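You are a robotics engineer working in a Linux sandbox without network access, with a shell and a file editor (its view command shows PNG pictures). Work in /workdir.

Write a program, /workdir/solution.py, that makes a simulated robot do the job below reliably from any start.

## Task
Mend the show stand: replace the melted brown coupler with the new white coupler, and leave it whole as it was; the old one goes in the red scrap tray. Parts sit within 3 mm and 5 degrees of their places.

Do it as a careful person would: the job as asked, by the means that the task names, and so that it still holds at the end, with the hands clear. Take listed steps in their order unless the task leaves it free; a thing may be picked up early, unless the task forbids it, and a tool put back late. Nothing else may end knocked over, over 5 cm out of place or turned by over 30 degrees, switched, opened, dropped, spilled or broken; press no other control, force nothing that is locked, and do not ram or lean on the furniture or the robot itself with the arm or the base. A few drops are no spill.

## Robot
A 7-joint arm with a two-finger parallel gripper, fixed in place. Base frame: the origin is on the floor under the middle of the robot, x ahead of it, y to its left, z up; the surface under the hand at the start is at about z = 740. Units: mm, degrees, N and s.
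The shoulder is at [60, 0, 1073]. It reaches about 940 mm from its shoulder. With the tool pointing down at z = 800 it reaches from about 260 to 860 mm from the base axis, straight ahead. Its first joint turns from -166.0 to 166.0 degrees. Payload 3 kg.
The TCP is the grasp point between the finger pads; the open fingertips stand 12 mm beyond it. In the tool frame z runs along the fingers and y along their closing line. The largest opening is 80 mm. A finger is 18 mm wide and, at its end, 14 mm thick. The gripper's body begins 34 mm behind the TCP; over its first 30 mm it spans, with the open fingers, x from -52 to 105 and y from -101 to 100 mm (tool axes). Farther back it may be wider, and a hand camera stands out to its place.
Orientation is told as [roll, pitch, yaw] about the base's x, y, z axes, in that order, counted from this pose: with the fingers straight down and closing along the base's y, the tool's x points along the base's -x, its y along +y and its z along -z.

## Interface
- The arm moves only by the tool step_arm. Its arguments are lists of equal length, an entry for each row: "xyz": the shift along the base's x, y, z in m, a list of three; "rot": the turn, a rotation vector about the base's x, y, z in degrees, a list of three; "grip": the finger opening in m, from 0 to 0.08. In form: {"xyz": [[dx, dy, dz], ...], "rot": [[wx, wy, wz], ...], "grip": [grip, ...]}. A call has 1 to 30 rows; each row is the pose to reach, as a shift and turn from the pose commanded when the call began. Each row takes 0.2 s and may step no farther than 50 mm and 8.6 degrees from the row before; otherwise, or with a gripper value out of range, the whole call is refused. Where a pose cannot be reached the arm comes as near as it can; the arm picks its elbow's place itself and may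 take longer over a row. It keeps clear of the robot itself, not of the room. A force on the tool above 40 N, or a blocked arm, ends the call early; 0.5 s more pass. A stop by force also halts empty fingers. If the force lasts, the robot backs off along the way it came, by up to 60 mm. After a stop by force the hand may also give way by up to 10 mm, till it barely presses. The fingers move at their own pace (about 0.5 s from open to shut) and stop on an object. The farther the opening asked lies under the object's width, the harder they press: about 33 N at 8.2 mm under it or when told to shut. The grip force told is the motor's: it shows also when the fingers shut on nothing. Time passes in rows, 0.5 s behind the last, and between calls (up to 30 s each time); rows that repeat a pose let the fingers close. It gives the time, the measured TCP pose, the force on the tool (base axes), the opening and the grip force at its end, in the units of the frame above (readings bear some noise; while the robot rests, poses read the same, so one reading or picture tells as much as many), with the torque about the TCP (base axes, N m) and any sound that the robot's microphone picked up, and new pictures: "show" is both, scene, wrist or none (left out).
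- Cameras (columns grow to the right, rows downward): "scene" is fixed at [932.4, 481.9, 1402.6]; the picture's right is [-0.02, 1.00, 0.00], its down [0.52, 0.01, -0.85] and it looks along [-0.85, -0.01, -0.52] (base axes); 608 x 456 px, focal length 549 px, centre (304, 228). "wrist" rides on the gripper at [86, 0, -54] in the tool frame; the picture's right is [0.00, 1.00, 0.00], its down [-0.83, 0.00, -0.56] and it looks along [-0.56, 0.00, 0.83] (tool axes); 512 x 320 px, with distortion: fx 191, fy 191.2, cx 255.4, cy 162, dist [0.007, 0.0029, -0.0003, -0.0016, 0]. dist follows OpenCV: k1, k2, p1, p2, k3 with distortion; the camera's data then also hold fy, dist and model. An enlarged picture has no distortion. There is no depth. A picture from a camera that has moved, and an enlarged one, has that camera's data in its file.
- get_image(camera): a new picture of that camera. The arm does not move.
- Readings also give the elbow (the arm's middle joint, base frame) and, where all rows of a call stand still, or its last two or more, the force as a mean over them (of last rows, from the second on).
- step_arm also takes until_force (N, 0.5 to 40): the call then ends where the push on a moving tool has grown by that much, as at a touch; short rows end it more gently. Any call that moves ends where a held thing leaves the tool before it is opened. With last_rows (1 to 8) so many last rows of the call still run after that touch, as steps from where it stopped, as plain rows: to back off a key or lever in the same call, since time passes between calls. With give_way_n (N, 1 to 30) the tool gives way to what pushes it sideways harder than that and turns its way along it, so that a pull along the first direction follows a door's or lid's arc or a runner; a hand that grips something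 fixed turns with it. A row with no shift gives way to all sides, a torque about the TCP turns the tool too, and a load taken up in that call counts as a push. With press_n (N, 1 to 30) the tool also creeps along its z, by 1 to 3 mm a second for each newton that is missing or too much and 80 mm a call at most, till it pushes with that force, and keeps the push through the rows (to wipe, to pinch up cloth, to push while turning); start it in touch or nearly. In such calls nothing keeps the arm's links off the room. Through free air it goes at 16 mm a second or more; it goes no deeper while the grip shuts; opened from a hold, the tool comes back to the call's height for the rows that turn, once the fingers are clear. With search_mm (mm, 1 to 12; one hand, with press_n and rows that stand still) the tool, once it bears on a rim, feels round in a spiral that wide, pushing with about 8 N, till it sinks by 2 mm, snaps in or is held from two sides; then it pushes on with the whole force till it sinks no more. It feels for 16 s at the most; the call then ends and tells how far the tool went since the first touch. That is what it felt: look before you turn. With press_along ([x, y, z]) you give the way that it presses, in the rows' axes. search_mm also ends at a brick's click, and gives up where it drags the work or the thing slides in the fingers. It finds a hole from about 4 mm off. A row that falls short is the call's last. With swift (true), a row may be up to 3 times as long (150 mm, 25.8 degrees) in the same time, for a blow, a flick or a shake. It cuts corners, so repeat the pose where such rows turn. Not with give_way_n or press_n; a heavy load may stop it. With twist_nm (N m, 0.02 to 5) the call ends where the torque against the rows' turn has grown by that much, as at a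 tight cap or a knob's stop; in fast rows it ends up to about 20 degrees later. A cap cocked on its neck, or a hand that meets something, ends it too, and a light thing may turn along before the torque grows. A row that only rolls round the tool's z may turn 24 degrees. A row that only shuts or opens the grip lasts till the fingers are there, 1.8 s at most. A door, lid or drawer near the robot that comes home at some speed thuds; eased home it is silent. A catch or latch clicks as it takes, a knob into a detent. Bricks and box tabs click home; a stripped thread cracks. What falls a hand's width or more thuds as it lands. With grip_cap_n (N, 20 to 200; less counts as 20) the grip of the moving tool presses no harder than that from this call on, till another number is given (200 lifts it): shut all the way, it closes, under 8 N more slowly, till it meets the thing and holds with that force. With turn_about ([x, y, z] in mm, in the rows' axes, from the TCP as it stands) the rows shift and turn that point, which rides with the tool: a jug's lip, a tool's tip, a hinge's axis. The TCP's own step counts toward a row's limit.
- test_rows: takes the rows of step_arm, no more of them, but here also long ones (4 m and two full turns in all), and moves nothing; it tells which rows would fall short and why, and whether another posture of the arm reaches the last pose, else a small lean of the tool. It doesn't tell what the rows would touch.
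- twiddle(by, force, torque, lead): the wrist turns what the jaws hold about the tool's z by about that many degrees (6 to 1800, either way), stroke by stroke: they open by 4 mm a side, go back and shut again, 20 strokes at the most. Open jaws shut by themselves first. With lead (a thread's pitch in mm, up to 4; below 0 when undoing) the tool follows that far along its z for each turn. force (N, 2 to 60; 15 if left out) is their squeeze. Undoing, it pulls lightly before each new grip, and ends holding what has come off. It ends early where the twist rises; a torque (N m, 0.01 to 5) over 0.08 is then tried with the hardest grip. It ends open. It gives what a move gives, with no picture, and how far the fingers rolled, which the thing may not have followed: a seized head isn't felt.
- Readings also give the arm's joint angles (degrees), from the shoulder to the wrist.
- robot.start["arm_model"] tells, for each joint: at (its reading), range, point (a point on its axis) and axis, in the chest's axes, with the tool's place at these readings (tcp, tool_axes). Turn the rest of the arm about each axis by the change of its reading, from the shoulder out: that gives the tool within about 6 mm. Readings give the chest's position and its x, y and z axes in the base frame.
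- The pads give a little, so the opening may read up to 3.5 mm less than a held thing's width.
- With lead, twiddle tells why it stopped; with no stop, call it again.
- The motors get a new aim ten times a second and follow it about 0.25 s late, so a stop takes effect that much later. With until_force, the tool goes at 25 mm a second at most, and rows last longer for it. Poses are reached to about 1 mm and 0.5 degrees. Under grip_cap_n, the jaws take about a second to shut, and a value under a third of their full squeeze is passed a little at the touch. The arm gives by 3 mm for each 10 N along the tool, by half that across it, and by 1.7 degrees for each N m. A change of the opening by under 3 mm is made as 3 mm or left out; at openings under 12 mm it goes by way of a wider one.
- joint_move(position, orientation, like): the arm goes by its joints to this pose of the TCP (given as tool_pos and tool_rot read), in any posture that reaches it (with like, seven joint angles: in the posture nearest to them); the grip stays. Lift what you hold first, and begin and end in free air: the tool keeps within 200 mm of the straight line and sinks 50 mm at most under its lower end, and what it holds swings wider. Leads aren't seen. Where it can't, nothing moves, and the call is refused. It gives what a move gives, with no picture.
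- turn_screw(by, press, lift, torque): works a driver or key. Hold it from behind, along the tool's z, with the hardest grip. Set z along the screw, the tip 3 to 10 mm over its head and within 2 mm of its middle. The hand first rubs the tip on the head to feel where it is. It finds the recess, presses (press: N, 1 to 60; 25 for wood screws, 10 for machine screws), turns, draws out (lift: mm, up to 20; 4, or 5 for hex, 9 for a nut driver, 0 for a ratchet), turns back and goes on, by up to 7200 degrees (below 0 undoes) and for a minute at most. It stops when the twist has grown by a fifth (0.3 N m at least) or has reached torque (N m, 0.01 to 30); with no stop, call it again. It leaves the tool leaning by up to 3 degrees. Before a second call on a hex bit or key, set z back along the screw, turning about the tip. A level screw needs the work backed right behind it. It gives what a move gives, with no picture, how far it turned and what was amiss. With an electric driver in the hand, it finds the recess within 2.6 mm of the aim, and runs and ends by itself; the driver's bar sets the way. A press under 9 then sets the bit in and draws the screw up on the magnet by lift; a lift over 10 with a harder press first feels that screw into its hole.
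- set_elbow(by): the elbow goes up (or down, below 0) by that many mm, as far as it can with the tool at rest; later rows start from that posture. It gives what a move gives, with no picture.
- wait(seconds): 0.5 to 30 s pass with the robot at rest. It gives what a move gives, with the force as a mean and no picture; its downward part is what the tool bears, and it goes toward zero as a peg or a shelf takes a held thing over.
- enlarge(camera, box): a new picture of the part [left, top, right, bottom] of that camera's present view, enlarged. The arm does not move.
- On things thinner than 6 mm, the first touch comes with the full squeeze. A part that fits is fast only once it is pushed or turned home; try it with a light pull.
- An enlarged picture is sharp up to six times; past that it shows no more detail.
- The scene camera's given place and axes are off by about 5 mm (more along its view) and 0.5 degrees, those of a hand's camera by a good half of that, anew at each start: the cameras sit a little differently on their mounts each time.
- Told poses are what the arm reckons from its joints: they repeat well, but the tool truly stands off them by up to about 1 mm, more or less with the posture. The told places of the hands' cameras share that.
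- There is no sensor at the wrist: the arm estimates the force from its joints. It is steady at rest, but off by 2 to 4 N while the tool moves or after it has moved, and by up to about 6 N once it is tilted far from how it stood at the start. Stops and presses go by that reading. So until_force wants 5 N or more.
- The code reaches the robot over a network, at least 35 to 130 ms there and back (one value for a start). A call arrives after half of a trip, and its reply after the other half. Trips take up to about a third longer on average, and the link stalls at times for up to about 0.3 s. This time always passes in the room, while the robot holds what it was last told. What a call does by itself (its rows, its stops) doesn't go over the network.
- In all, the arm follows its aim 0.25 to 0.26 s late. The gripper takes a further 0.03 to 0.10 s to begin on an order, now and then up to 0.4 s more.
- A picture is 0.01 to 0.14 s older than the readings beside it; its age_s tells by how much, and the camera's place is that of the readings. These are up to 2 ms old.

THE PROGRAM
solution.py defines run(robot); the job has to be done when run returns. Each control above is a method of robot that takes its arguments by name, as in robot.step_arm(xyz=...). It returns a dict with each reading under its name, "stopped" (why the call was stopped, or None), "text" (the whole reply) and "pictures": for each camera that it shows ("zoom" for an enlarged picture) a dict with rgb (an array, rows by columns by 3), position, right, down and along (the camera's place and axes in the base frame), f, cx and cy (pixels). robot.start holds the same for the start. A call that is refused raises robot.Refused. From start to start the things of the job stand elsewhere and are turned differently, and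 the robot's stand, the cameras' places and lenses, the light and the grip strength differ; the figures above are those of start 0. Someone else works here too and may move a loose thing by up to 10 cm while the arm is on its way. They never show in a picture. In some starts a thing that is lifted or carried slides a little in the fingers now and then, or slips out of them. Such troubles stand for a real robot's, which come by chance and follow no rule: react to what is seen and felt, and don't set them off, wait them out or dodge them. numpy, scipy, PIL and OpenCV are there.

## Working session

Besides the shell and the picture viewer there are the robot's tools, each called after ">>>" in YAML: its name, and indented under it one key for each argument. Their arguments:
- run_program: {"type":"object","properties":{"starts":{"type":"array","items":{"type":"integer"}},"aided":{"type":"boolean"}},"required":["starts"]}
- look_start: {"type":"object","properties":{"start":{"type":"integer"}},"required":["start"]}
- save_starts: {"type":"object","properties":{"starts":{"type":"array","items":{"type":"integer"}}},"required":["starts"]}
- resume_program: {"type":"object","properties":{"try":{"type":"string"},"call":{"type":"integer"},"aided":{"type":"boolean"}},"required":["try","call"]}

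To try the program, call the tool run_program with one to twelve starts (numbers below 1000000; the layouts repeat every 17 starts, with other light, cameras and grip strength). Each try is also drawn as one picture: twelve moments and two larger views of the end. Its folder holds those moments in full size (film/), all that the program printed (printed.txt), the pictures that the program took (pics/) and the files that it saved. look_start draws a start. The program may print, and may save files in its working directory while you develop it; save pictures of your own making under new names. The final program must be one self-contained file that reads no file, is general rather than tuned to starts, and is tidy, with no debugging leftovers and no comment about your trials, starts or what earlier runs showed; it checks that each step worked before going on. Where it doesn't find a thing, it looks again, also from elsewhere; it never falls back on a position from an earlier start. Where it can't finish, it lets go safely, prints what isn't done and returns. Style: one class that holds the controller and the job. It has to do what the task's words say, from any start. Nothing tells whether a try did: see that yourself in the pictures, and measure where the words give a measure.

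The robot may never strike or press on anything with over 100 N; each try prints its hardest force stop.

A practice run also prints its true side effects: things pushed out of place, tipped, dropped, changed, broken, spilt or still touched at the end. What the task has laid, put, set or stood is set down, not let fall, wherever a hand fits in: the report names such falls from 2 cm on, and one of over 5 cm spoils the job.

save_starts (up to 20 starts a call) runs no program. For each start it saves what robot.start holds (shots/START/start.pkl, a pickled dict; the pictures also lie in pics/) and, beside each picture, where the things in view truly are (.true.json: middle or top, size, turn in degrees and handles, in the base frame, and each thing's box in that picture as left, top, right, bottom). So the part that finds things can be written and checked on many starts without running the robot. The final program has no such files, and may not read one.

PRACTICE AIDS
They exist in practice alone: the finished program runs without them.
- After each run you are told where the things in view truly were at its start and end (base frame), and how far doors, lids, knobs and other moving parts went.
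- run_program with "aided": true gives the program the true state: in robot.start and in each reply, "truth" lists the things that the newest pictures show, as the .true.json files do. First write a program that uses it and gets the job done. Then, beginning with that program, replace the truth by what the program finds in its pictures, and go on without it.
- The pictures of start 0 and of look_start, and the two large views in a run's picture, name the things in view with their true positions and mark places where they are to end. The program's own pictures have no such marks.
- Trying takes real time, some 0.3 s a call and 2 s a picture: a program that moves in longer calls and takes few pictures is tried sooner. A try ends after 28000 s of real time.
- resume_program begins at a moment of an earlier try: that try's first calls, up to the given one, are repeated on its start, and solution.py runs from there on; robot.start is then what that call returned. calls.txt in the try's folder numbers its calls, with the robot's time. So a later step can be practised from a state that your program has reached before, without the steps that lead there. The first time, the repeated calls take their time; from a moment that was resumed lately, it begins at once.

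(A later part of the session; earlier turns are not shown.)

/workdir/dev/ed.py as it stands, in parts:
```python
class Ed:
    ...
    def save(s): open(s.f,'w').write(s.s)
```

View /workdir/runs/057_start345/film.png

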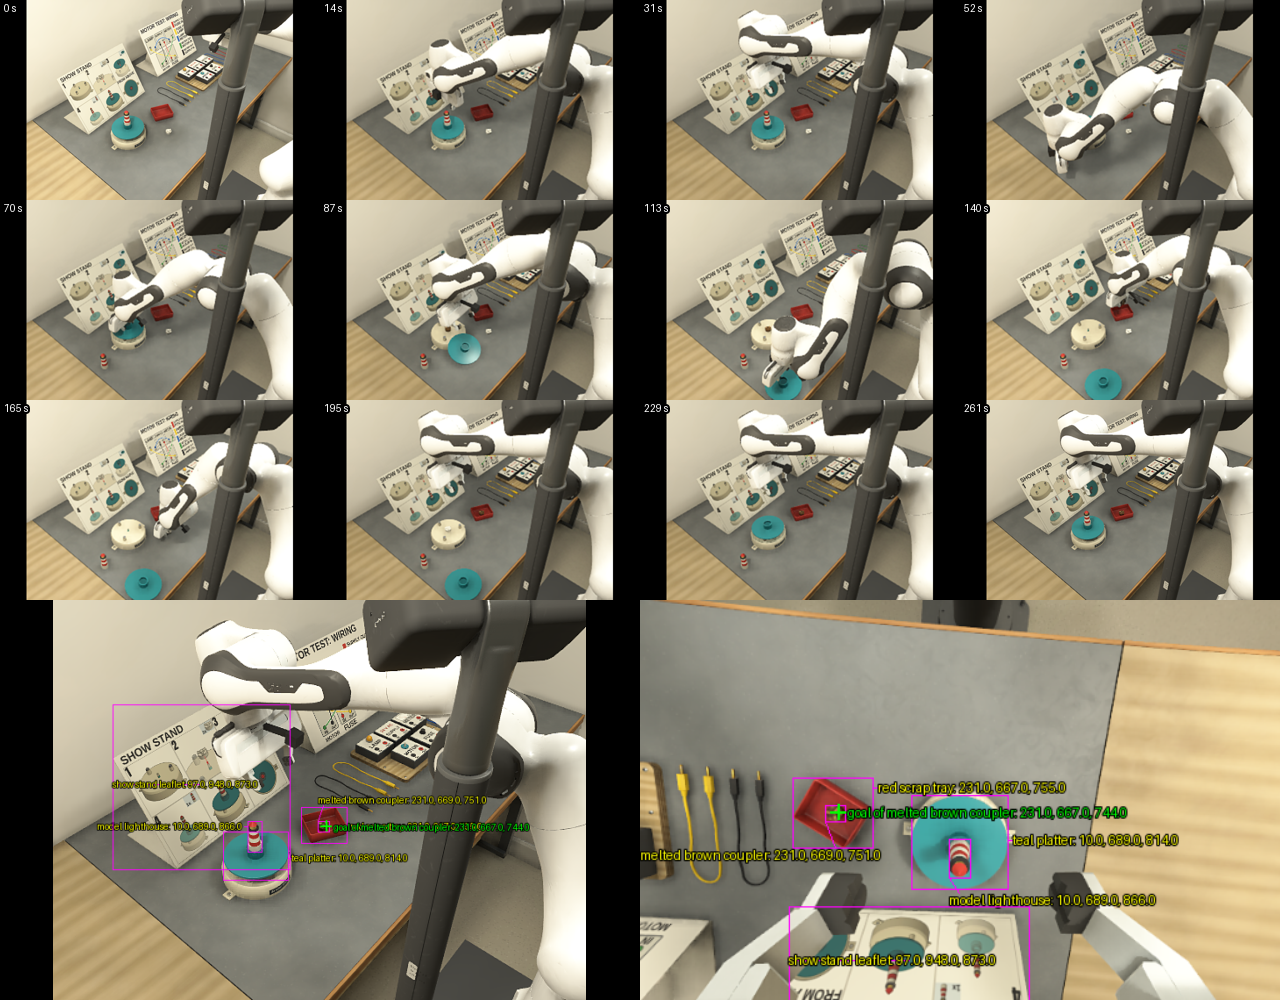

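>>> run_program:
  starts: [349,350,351,352,353,354,355,356,357,358,359,360]
  aided: false

```text
start 349: the program ran to its end; ended at 238 s after 199 calls; force stops 0; side effects: none; picture: runs/058_start349/film.png
truly, at the start (base frame, mm): new white coupler middle [351.0, 667.0, 747.0], turned -123.0 degrees; teal platter middle [210.0, 590.0, 814.0], turned 0.0 degrees; model lighthouse middle [210.0, 590.0, 866.0], turned 0.0 degrees; scrap tray top [462.0, 496.0, 744.0], turned -46.0 degrees; red scrap tray middle [462.0, 496.0, 755.0], turned -46.0 degrees
truly, at the end (base frame, mm): teal platter middle [210.0, 589.0, 814.0], turned -1.0 degrees; model lighthouse middle [210.0, 589.0, 866.0], turned 0.0 degrees; melted brown coupler middle [458.0, 498.0, 751.0], turned -3.0 degrees; scrap tray top [462.0, 496.0, 744.0], turned -46.0 degrees; show stand leaflet middle [297.0, 829.0, 873.0], turned 2.0 degrees; red scrap tray middle [462.0, 496.0, 755.0], turned -46.0 degrees
The stand is mended.

start 350: the program ran to its end; ended at 247 s after 213 calls; force stops 0; side effects: none; picture: runs/058_start350/film.png
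truly, at the start (base frame, mm): new white coupler middle [325.0, 595.0, 747.0], turned -147.0 degrees; teal platter middle [160.0, 590.0, 814.0], turned 0.0 degrees; model lighthouse middle [160.0, 590.0, 866.0], turned 0.0 degrees; scrap tray top [311.0, 446.0, 744.0], turned -91.0 degrees
truly, at the end (base frame, mm): teal platter middle [160.0, 590.0, 814.0], turned 0.0 degrees; model lighthouse middle [160.0, 590.0, 866.0], turned 2.0 degrees; melted brown coupler middle [312.0, 445.0, 751.0], turned -32.0 degrees; scrap tray top [311.0, 446.0, 744.0], turned -91.0 degrees; red scrap tray middle [311.0, 446.0, 755.0], turned -91.0 degrees; show stand leaflet middle [163.0, 846.0, 873.0], turned 0.0 degrees
The stand is mended.

start 351: the program ran to its end; ended at 230 s after 200 calls; force stops 1, the hardest at 40 N; side effects: none; picture: runs/058_start351/film.png
truly, at the start (base frame, mm): new white coupler middle [311.0, 438.0, 747.0], turned -75.0 degrees; teal platter middle [160.0, 640.0, 814.0], turned 0.0 degrees; model lighthouse middle [160.0, 640.0, 866.0], turned 0.0 degrees; scrap tray top [372.0, 648.0, 744.0], turned -82.0 degrees
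truly, at the end (base frame, mm): teal platter middle [160.0, 640.0, 814.0], turned 1.0 degrees; model lighthouse middle [160.0, 640.0, 866.0], turned 0.0 degrees; melted brown coupler middle [371.0, 650.0, 751.0], turned -43.0 degrees; scrap tray top [372.0, 648.0, 744.0], turned -82.0 degrees; red scrap tray middle [372.0, 648.0, 755.0], turned -82.0 degrees; show stand leaflet middle [194.0, 919.0, 873.0], turned -11.0 degrees
The stand is mended.

start 352: the program ran to its end; ended at 282 s after 229 calls; force stops 0; side effects: none; picture: runs/058_start352/film.png
truly, at the start (base frame, mm): new white coupler middle [185.0, 479.0, 747.0], turned 40.0 degrees; teal platter middle [110.0, 640.0, 814.0], turned 0.0 degrees; model lighthouse middle [110.0, 640.0, 866.0], turned 0.0 degrees; scrap tray top [339.0, 617.0, 744.0], turned -59.0 degrees
truly, at the end (base frame, mm): teal platter middle [110.0, 641.0, 814.0], turned 0.0 degrees; model lighthouse middle [110.0, 641.0, 866.0], turned 0.0 degrees; melted brown coupler middle [336.0, 617.0, 751.0], turned -24.0 degrees; scrap tray top [340.0, 617.0, 744.0], turned -59.0 degrees; red scrap tray middle [340.0, 617.0, 755.0], turned -59.0 degrees; show stand leaflet middle [190.0, 900.0, 873.0], turned -9.0 degrees
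Trying again: the new coupler slipped out of the fingers
The stand is mended.

start 353: the program ran to its end; ended at 264 s after 215 calls; force stops 0; side effects: none; picture: runs/058_start353/film.png
truly, at the start (base frame, mm): new white coupler middle [289.0, 728.0, 747.0], turned -15.0 degrees; teal platter middle [160.0, 690.0, 814.0], turned 0.0 degrees; model lighthouse middle [160.0, 690.0, 866.0], turned 0.0 degrees; scrap tray top [411.0, 631.0, 744.0], turned 132.0 degrees
truly, at the end (base frame, mm): teal platter middle [160.0, 691.0, 814.0], turned 0.0 degrees; model lighthouse middle [160.0, 691.0, 866.0], turned 0.0 degrees; melted brown coupler middle [411.0, 632.0, 751.0], turned -10.0 degrees; scrap tray top [411.0, 631.0, 744.0], turned 132.0 degrees; show stand leaflet middle [177.0, 922.0, 873.0], turned 1.0 degrees; red scrap tray middle [411.0, 631.0, 755.0], turned 132.0 degrees
The stand is mended.

start 354: the program ran to its end; ended at 240 s after 199 calls; force stops 0; side effects: none; picture: runs/058_start354/film.png
truly, at the start (base frame, mm): new white coupler middle [148.0, 521.0, 747.0], turned -10.0 degrees; teal platter middle [60.0, 690.0, 814.0], turned 0.0 degrees; model lighthouse middle [60.0, 690.0, 866.0], turned 0.0 degrees; scrap tray top [312.0, 587.0, 744.0], turned -104.0 degrees
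truly, at the end (base frame, mm): teal platter middle [60.0, 691.0, 814.0], turned 0.0 degrees; model lighthouse middle [60.0, 690.0, 866.0], turned 0.0 degrees; melted brown coupler middle [310.0, 585.0, 751.0], turned 46.0 degrees; scrap tray top [312.0, 587.0, 744.0], turned -104.0 degrees; show stand leaflet middle [90.0, 953.0, 873.0], turned -1.0 degrees; red scrap tray middle [312.0, 587.0, 755.0], turned -104.0 degrees
The stand is mended.

start 355: the program ran to its end; ended at 235 s after 199 calls; force stops 0; side effects: none; picture: runs/058_start355/film.png
truly, at the start (base frame, mm): new white coupler middle [183.0, 419.0, 747.0], turned -50.0 degrees; teal platter middle [10.0, 590.0, 814.0], turned 0.0 degrees; model lighthouse middle [10.0, 590.0, 866.0], turned 0.0 degrees; scrap tray top [195.0, 612.0, 744.0], turned 0.0 degrees
truly, at the end (base frame, mm): teal platter middle [10.0, 591.0, 814.0], turned 0.0 degrees; model lighthouse middle [10.0, 590.0, 866.0], turned 0.0 degrees; melted brown coupler middle [196.0, 612.0, 751.0], turned -4.0 degrees; scrap tray top [195.0, 612.0, 744.0], turned 0.0 degrees; red scrap tray middle [195.0, 612.0, 755.0], turned 0.0 degrees; show stand leaflet middle [107.0, 815.0, 873.0], turned 10.0 degrees
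The stand is mended.

start 356: the program ran to its end; ended at 220 s after 199 calls; force stops 0; side effects: none; picture: runs/058_start356/film.png
truly, at the start (base frame, mm): new white coupler middle [228.0, 526.0, 747.0], turned -94.0 degrees; teal platter middle [110.0, 590.0, 814.0], turned 0.0 degrees; model lighthouse middle [110.0, 590.0, 866.0], turned 0.0 degrees; scrap tray top [295.0, 612.0, 744.0], turned 0.0 degrees; black plug middle [464.0, 533.0, 746.0], turned 0.0 degrees; black plug middle [507.0, 533.0, 746.0], turned 0.0 degrees; red scrap tray middle [295.0, 612.0, 755.0], turned 0.0 degrees; yellow plug middle [549.0, 533.0, 746.0], turned 0.0 degrees
truly, at the end (base frame, mm): teal platter middle [110.0, 590.0, 814.0], turned 0.0 degrees; model lighthouse middle [109.0, 590.0, 866.0], turned 0.0 degrees; melted brown coupler middle [295.0, 613.0, 751.0], turned 35.0 degrees; scrap tray top [295.0, 612.0, 744.0], turned 0.0 degrees; red scrap tray middle [295.0, 612.0, 755.0], turned 0.0 degrees; show stand leaflet middle [153.0, 861.0, 873.0], turned -15.0 degrees
The stand is mended.

start 357: the program ran to its end; ended at 269 s after 227 calls; force stops 0; side effects: none; picture: runs/058_start357/film.png
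truly, at the start (base frame, mm): new white coupler middle [242.0, 380.0, 747.0], turned 79.0 degrees; teal platter middle [110.0, 590.0, 814.0], turned 0.0 degrees; model lighthouse middle [110.0, 590.0, 866.0], turned 0.0 degrees; scrap tray top [328.0, 573.0, 744.0], turned -99.0 degrees
truly, at the end (base frame, mm): teal platter middle [109.0, 590.0, 814.0], turned 0.0 degrees; model lighthouse middle [109.0, 590.0, 866.0], turned 0.0 degrees; melted brown coupler middle [325.0, 572.0, 751.0], turned 57.0 degrees; scrap tray top [328.0, 574.0, 744.0], turned -99.0 degrees; red scrap tray middle [328.0, 574.0, 755.0], turned -99.0 degrees; show stand leaflet middle [138.0, 866.0, 873.0], turned 15.0 degrees
Trying again: the new coupler slipped out of the fingers
The stand is mended.

start 358: the program ran to its end; ended at 231 s after 199 calls; force stops 0; side effects: none; picture: runs/058_start358/film.png
truly, at the start (base frame, mm): new white coupler middle [307.0, 577.0, 747.0], turned 119.0 degrees; teal platter middle [160.0, 640.0, 814.0], turned 0.0 degrees; model lighthouse middle [160.0, 640.0, 866.0], turned 0.0 degrees; scrap tray top [306.0, 676.0, 744.0], turned -88.0 degrees
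truly, at the end (base frame, mm): teal platter middle [161.0, 640.0, 814.0], turned 0.0 degrees; model lighthouse middle [161.0, 639.0, 866.0], turned 0.0 degrees; melted brown coupler middle [305.0, 681.0, 751.0], turned -34.0 degrees; scrap tray top [306.0, 676.0, 744.0], turned -88.0 degrees; red scrap tray middle [306.0, 676.0, 755.0], turned -88.0 degrees; show stand leaflet middle [184.0, 884.0, 873.0], turned 10.0 degrees
The stand is mended.

start 359: the program ran to its end; ended at 223 s after 199 calls; force stops 0; side effects: none; picture: runs/058_start359/film.png
truly, at the start (base frame, mm): new white coupler middle [269.0, 576.0, 747.0], turned -133.0 degrees; teal platter middle [160.0, 690.0, 814.0], turned 0.0 degrees; model lighthouse middle [160.0, 690.0, 866.0], turned 0.0 degrees; scrap tray top [345.0, 712.0, 744.0], turned 0.0 degrees
truly, at the end (base frame, mm): teal platter middle [160.0, 691.0, 814.0], turned 0.0 degrees; model lighthouse middle [160.0, 690.0, 866.0], turned 2.0 degrees; melted brown coupler middle [342.0, 711.0, 751.0], turned 10.0 degrees; scrap tray top [345.0, 713.0, 744.0], turned 0.0 degrees; red scrap tray middle [345.0, 713.0, 755.0], turned 0.0 degrees; show stand leaflet middle [215.0, 971.0, 873.0], turned -13.0 degrees
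The stand is mended.

start 360: the program ran to its end; ended at 235 s after 199 calls; force stops 0; side effects: none; picture: runs/058_start360/film.png
truly, at the start (base frame, mm): new white coupler middle [303.0, 678.0, 747.0], turned -82.0 degrees; teal platter middle [110.0, 640.0, 814.0], turned 0.0 degrees; model lighthouse middle [110.0, 640.0, 866.0], turned 0.0 degrees; scrap tray top [272.0, 477.0, 744.0], turned 157.0 degrees
truly, at the end (base frame, mm): teal platter middle [109.0, 640.0, 814.0], turned 0.0 degrees; model lighthouse middle [108.0, 640.0, 866.0], turned 1.0 degrees; melted brown coupler middle [270.0, 475.0, 751.0], turned 11.0 degrees; scrap tray top [272.0, 477.0, 744.0], turned 157.0 degrees; red scrap tray middle [272.0, 477.0, 755.0], turned 157.0 degrees; show stand leaflet middle [162.0, 895.0, 873.0], turned 16.0 degrees
The stand is mended.
```

View /workdir/runs/058_start352/film.png

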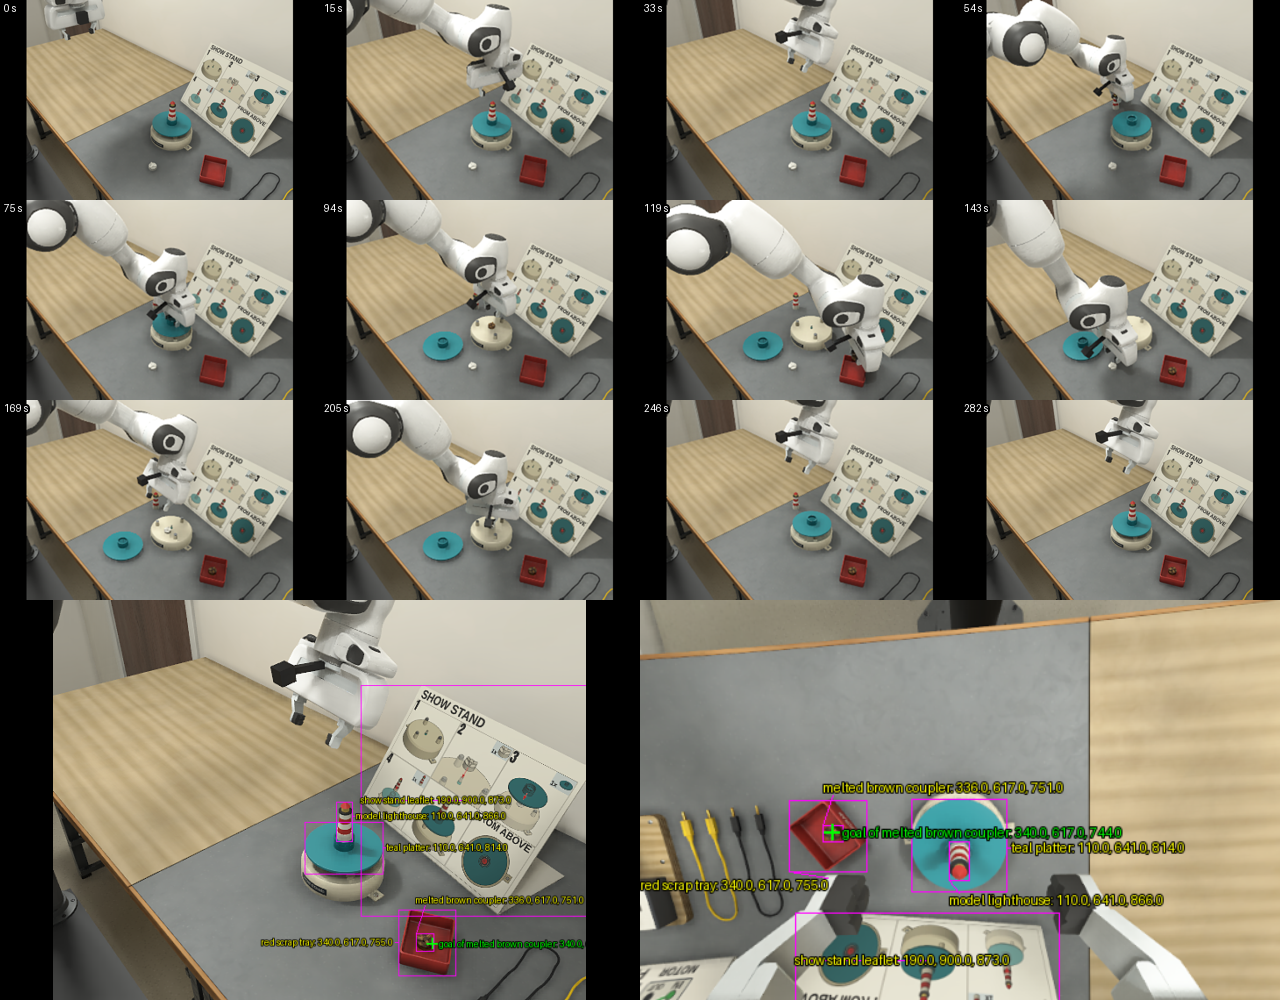

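View /workdir/runs/058_start357/film.png

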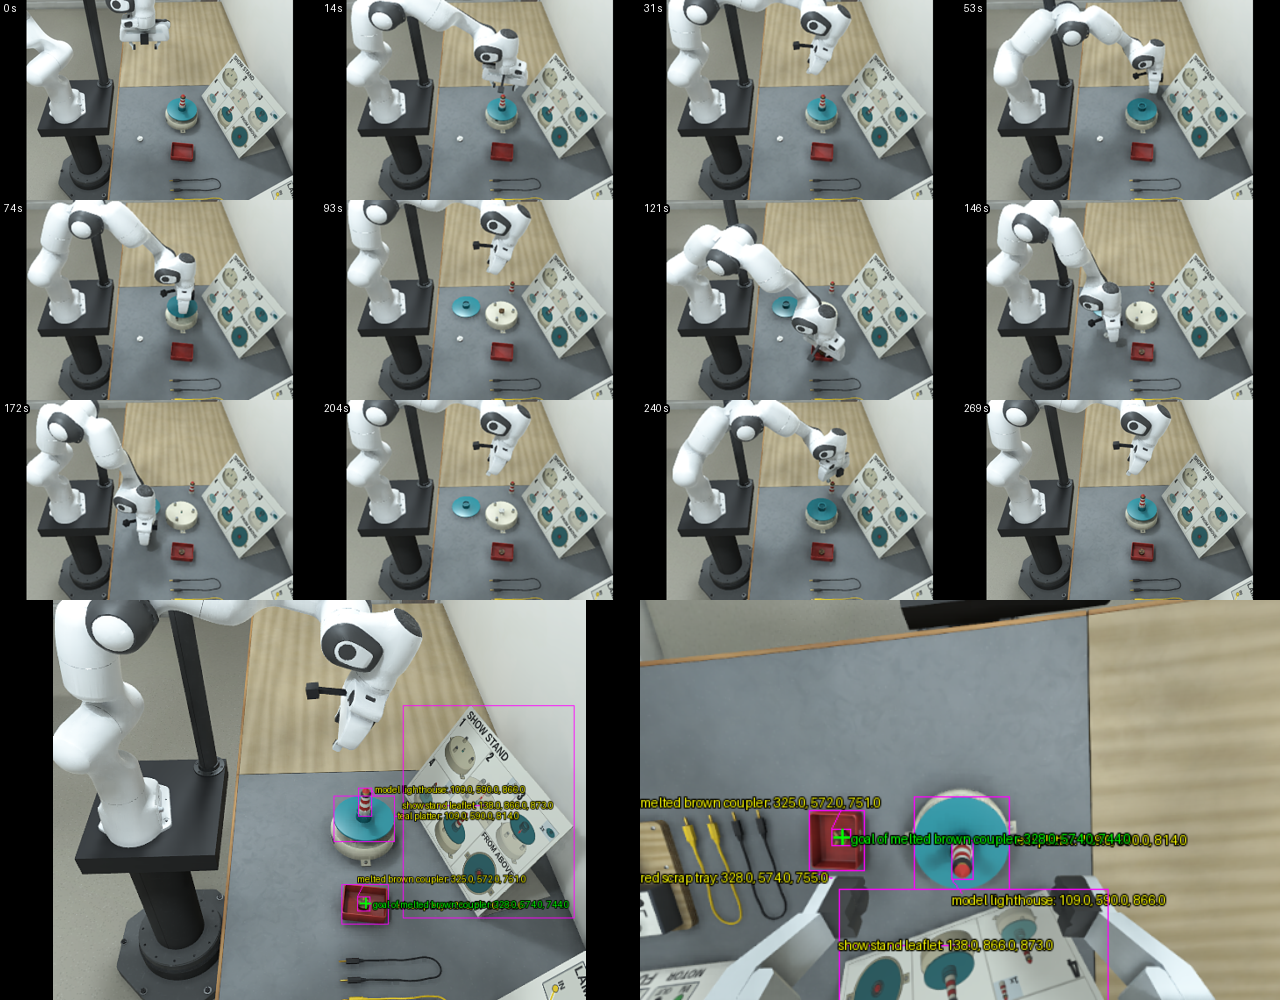

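```bash
cd /workdir; ls runs/058_start357 runs/058_start357/pics | head -30; ls runs/058_start357/pics | wc -l; grep -v "step_arm$\|enlarge$\|test_rows$\|get_image$" runs/058_start351/calls.txt | head; for d in runs/057_start* runs/058_start*; do cmp -s $d/solution.py solution.py || echo "differs $d"; done; md5sum solution.py
```

```text
runs/058_start357:
calls.txt
film
film.png
pics
printed.txt
solution.py

runs/058_start357/pics:
000_scene.json
000_scene.png
000_wrist.json
000_wrist.png
001_scene.json
001_scene.png
004_zoom.json
004_zoom.png
007_zoom.json
007_zoom.png
010_zoom.json
010_zoom.png
012_zoom.json
012_zoom.png
015_zoom.json
015_zoom.png
017_zoom.json
017_zoom.png
019_wrist.json
019_wrist.png
023_wrist.json
202
2 2.2 s joint_move
fa3a37e2ab60149afa63b092c63182d4  solution.py
```

```bash
cd /workdir; python3 - <<'E'
import glob,re,os
from PIL import Image, ImageDraw
rows=[]
for run,(t0,t1) in (("058_start352",(198,218)),("058_start357",(186,204))):
    times={int(l.split()[0]):float(l.split()[1]) for l in open(f"runs/{run}/calls.txt")}
    fs=[f for f in sorted(glob.glob(f"runs/{run}/pics/*_zoom.png")) if t0<=times.get(int(os.path.basename(f)[:3]),0)<=t1][:4]
    print(run,[(os.path.basename(f),times[int(os.path.basename(f)[:3])]) for f in fs])
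    rows.append([(f,times[int(os.path.basename(f)[:3])]) for f in fs])
sheet=Image.new("RGB",(4*384,2*240))
for r,fs in enumerate(rows):
    for c,(f,t) in enumerate(fs):
        im=Image.open(f).convert("RGB").resize((384,240)); ImageDraw.Draw(im).text((4,4),f"{f[9:17]} {t}s",fill=(255,0,255)); sheet.paste(im,(c*384,r*240))
sheet.save("dev/m.png")
E
```

```text
058_start352 [('165_zoom.png', 206.7), ('166_zoom.png', 207.8), ('167_zoom.png', 207.9), ('168_zoom.png', 211.6)]
058_start357 [('160_zoom.png', 187.2), ('163_zoom.png', 195.9), ('164_zoom.png', 197.0), ('169_zoom.png', 202.2)]
```

View /workdir/dev/m.png

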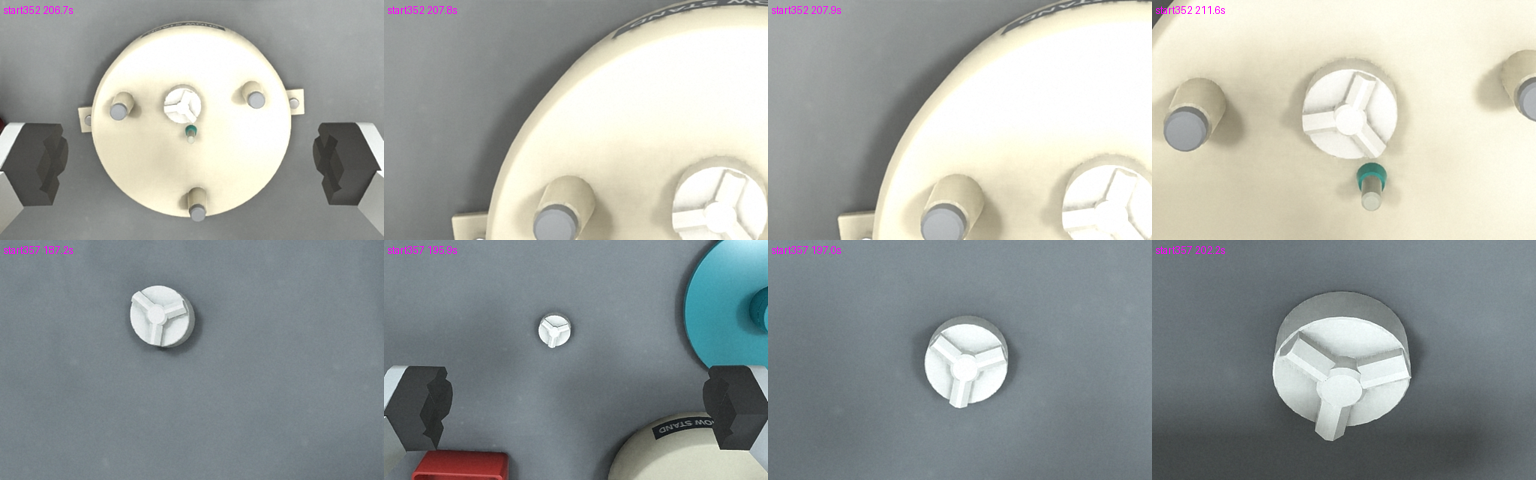

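```bash
cd /workdir; python3 - <<'E'
import glob,os
from PIL import Image, ImageDraw
sheet=Image.new("RGB",(5*300,4*188))
for r,(run,first) in enumerate((("058_start352",169),("058_start357",170))):
    fs=[f for f in sorted(glob.glob(f"runs/{run}/pics/*_zoom.png")) if int(os.path.basename(f)[:3])>=first][:10]
    for k,f in enumerate(fs):
        im=Image.open(f).convert("RGB").resize((300,188)); ImageDraw.Draw(im).text((4,4),f"{f[9:17]} {os.path.basename(f)[:3]}",fill=(255,0,255)); sheet.paste(im,(k%5*300,(2*r+k//5)*188))
sheet.save("dev/m.png")
E
```

```text
(no output)
```

View /workdir/dev/m.png

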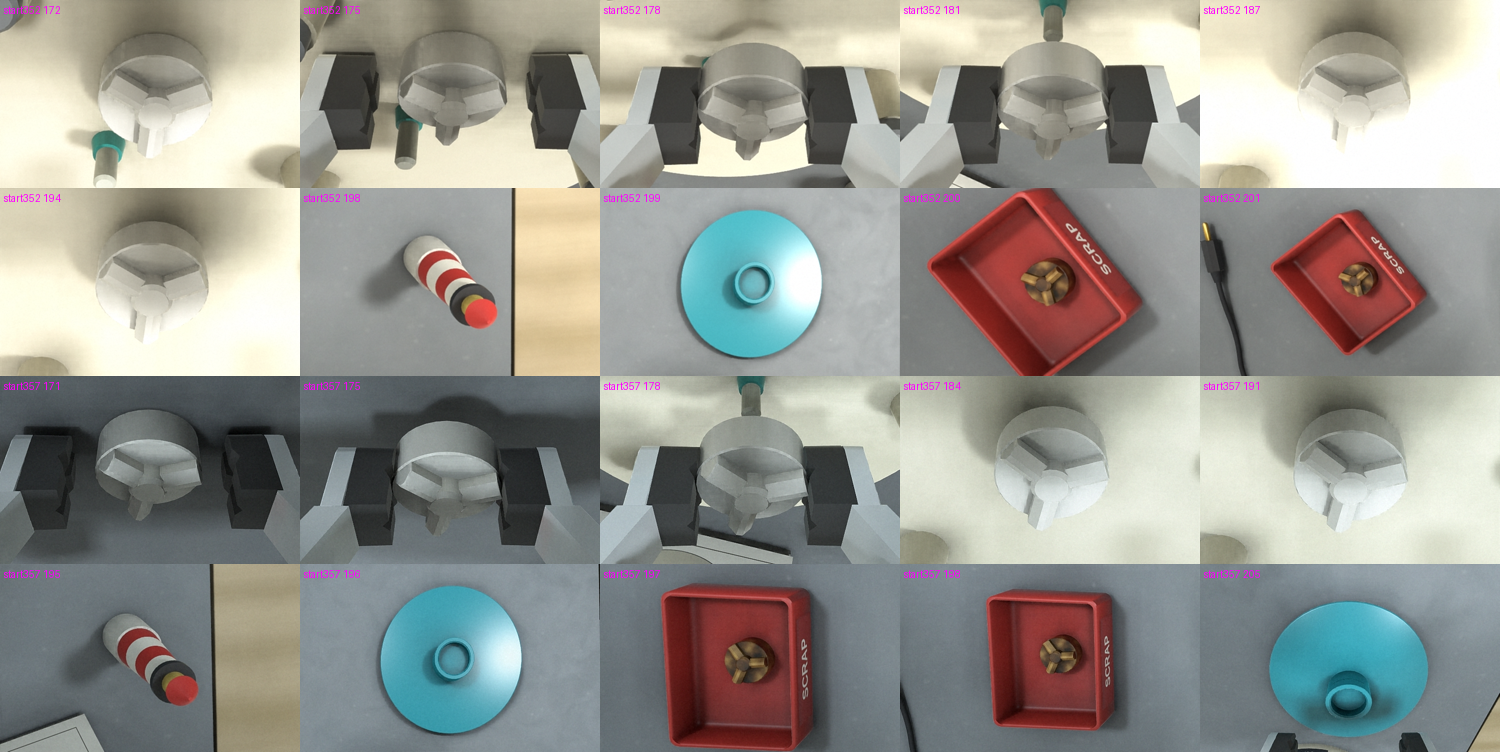

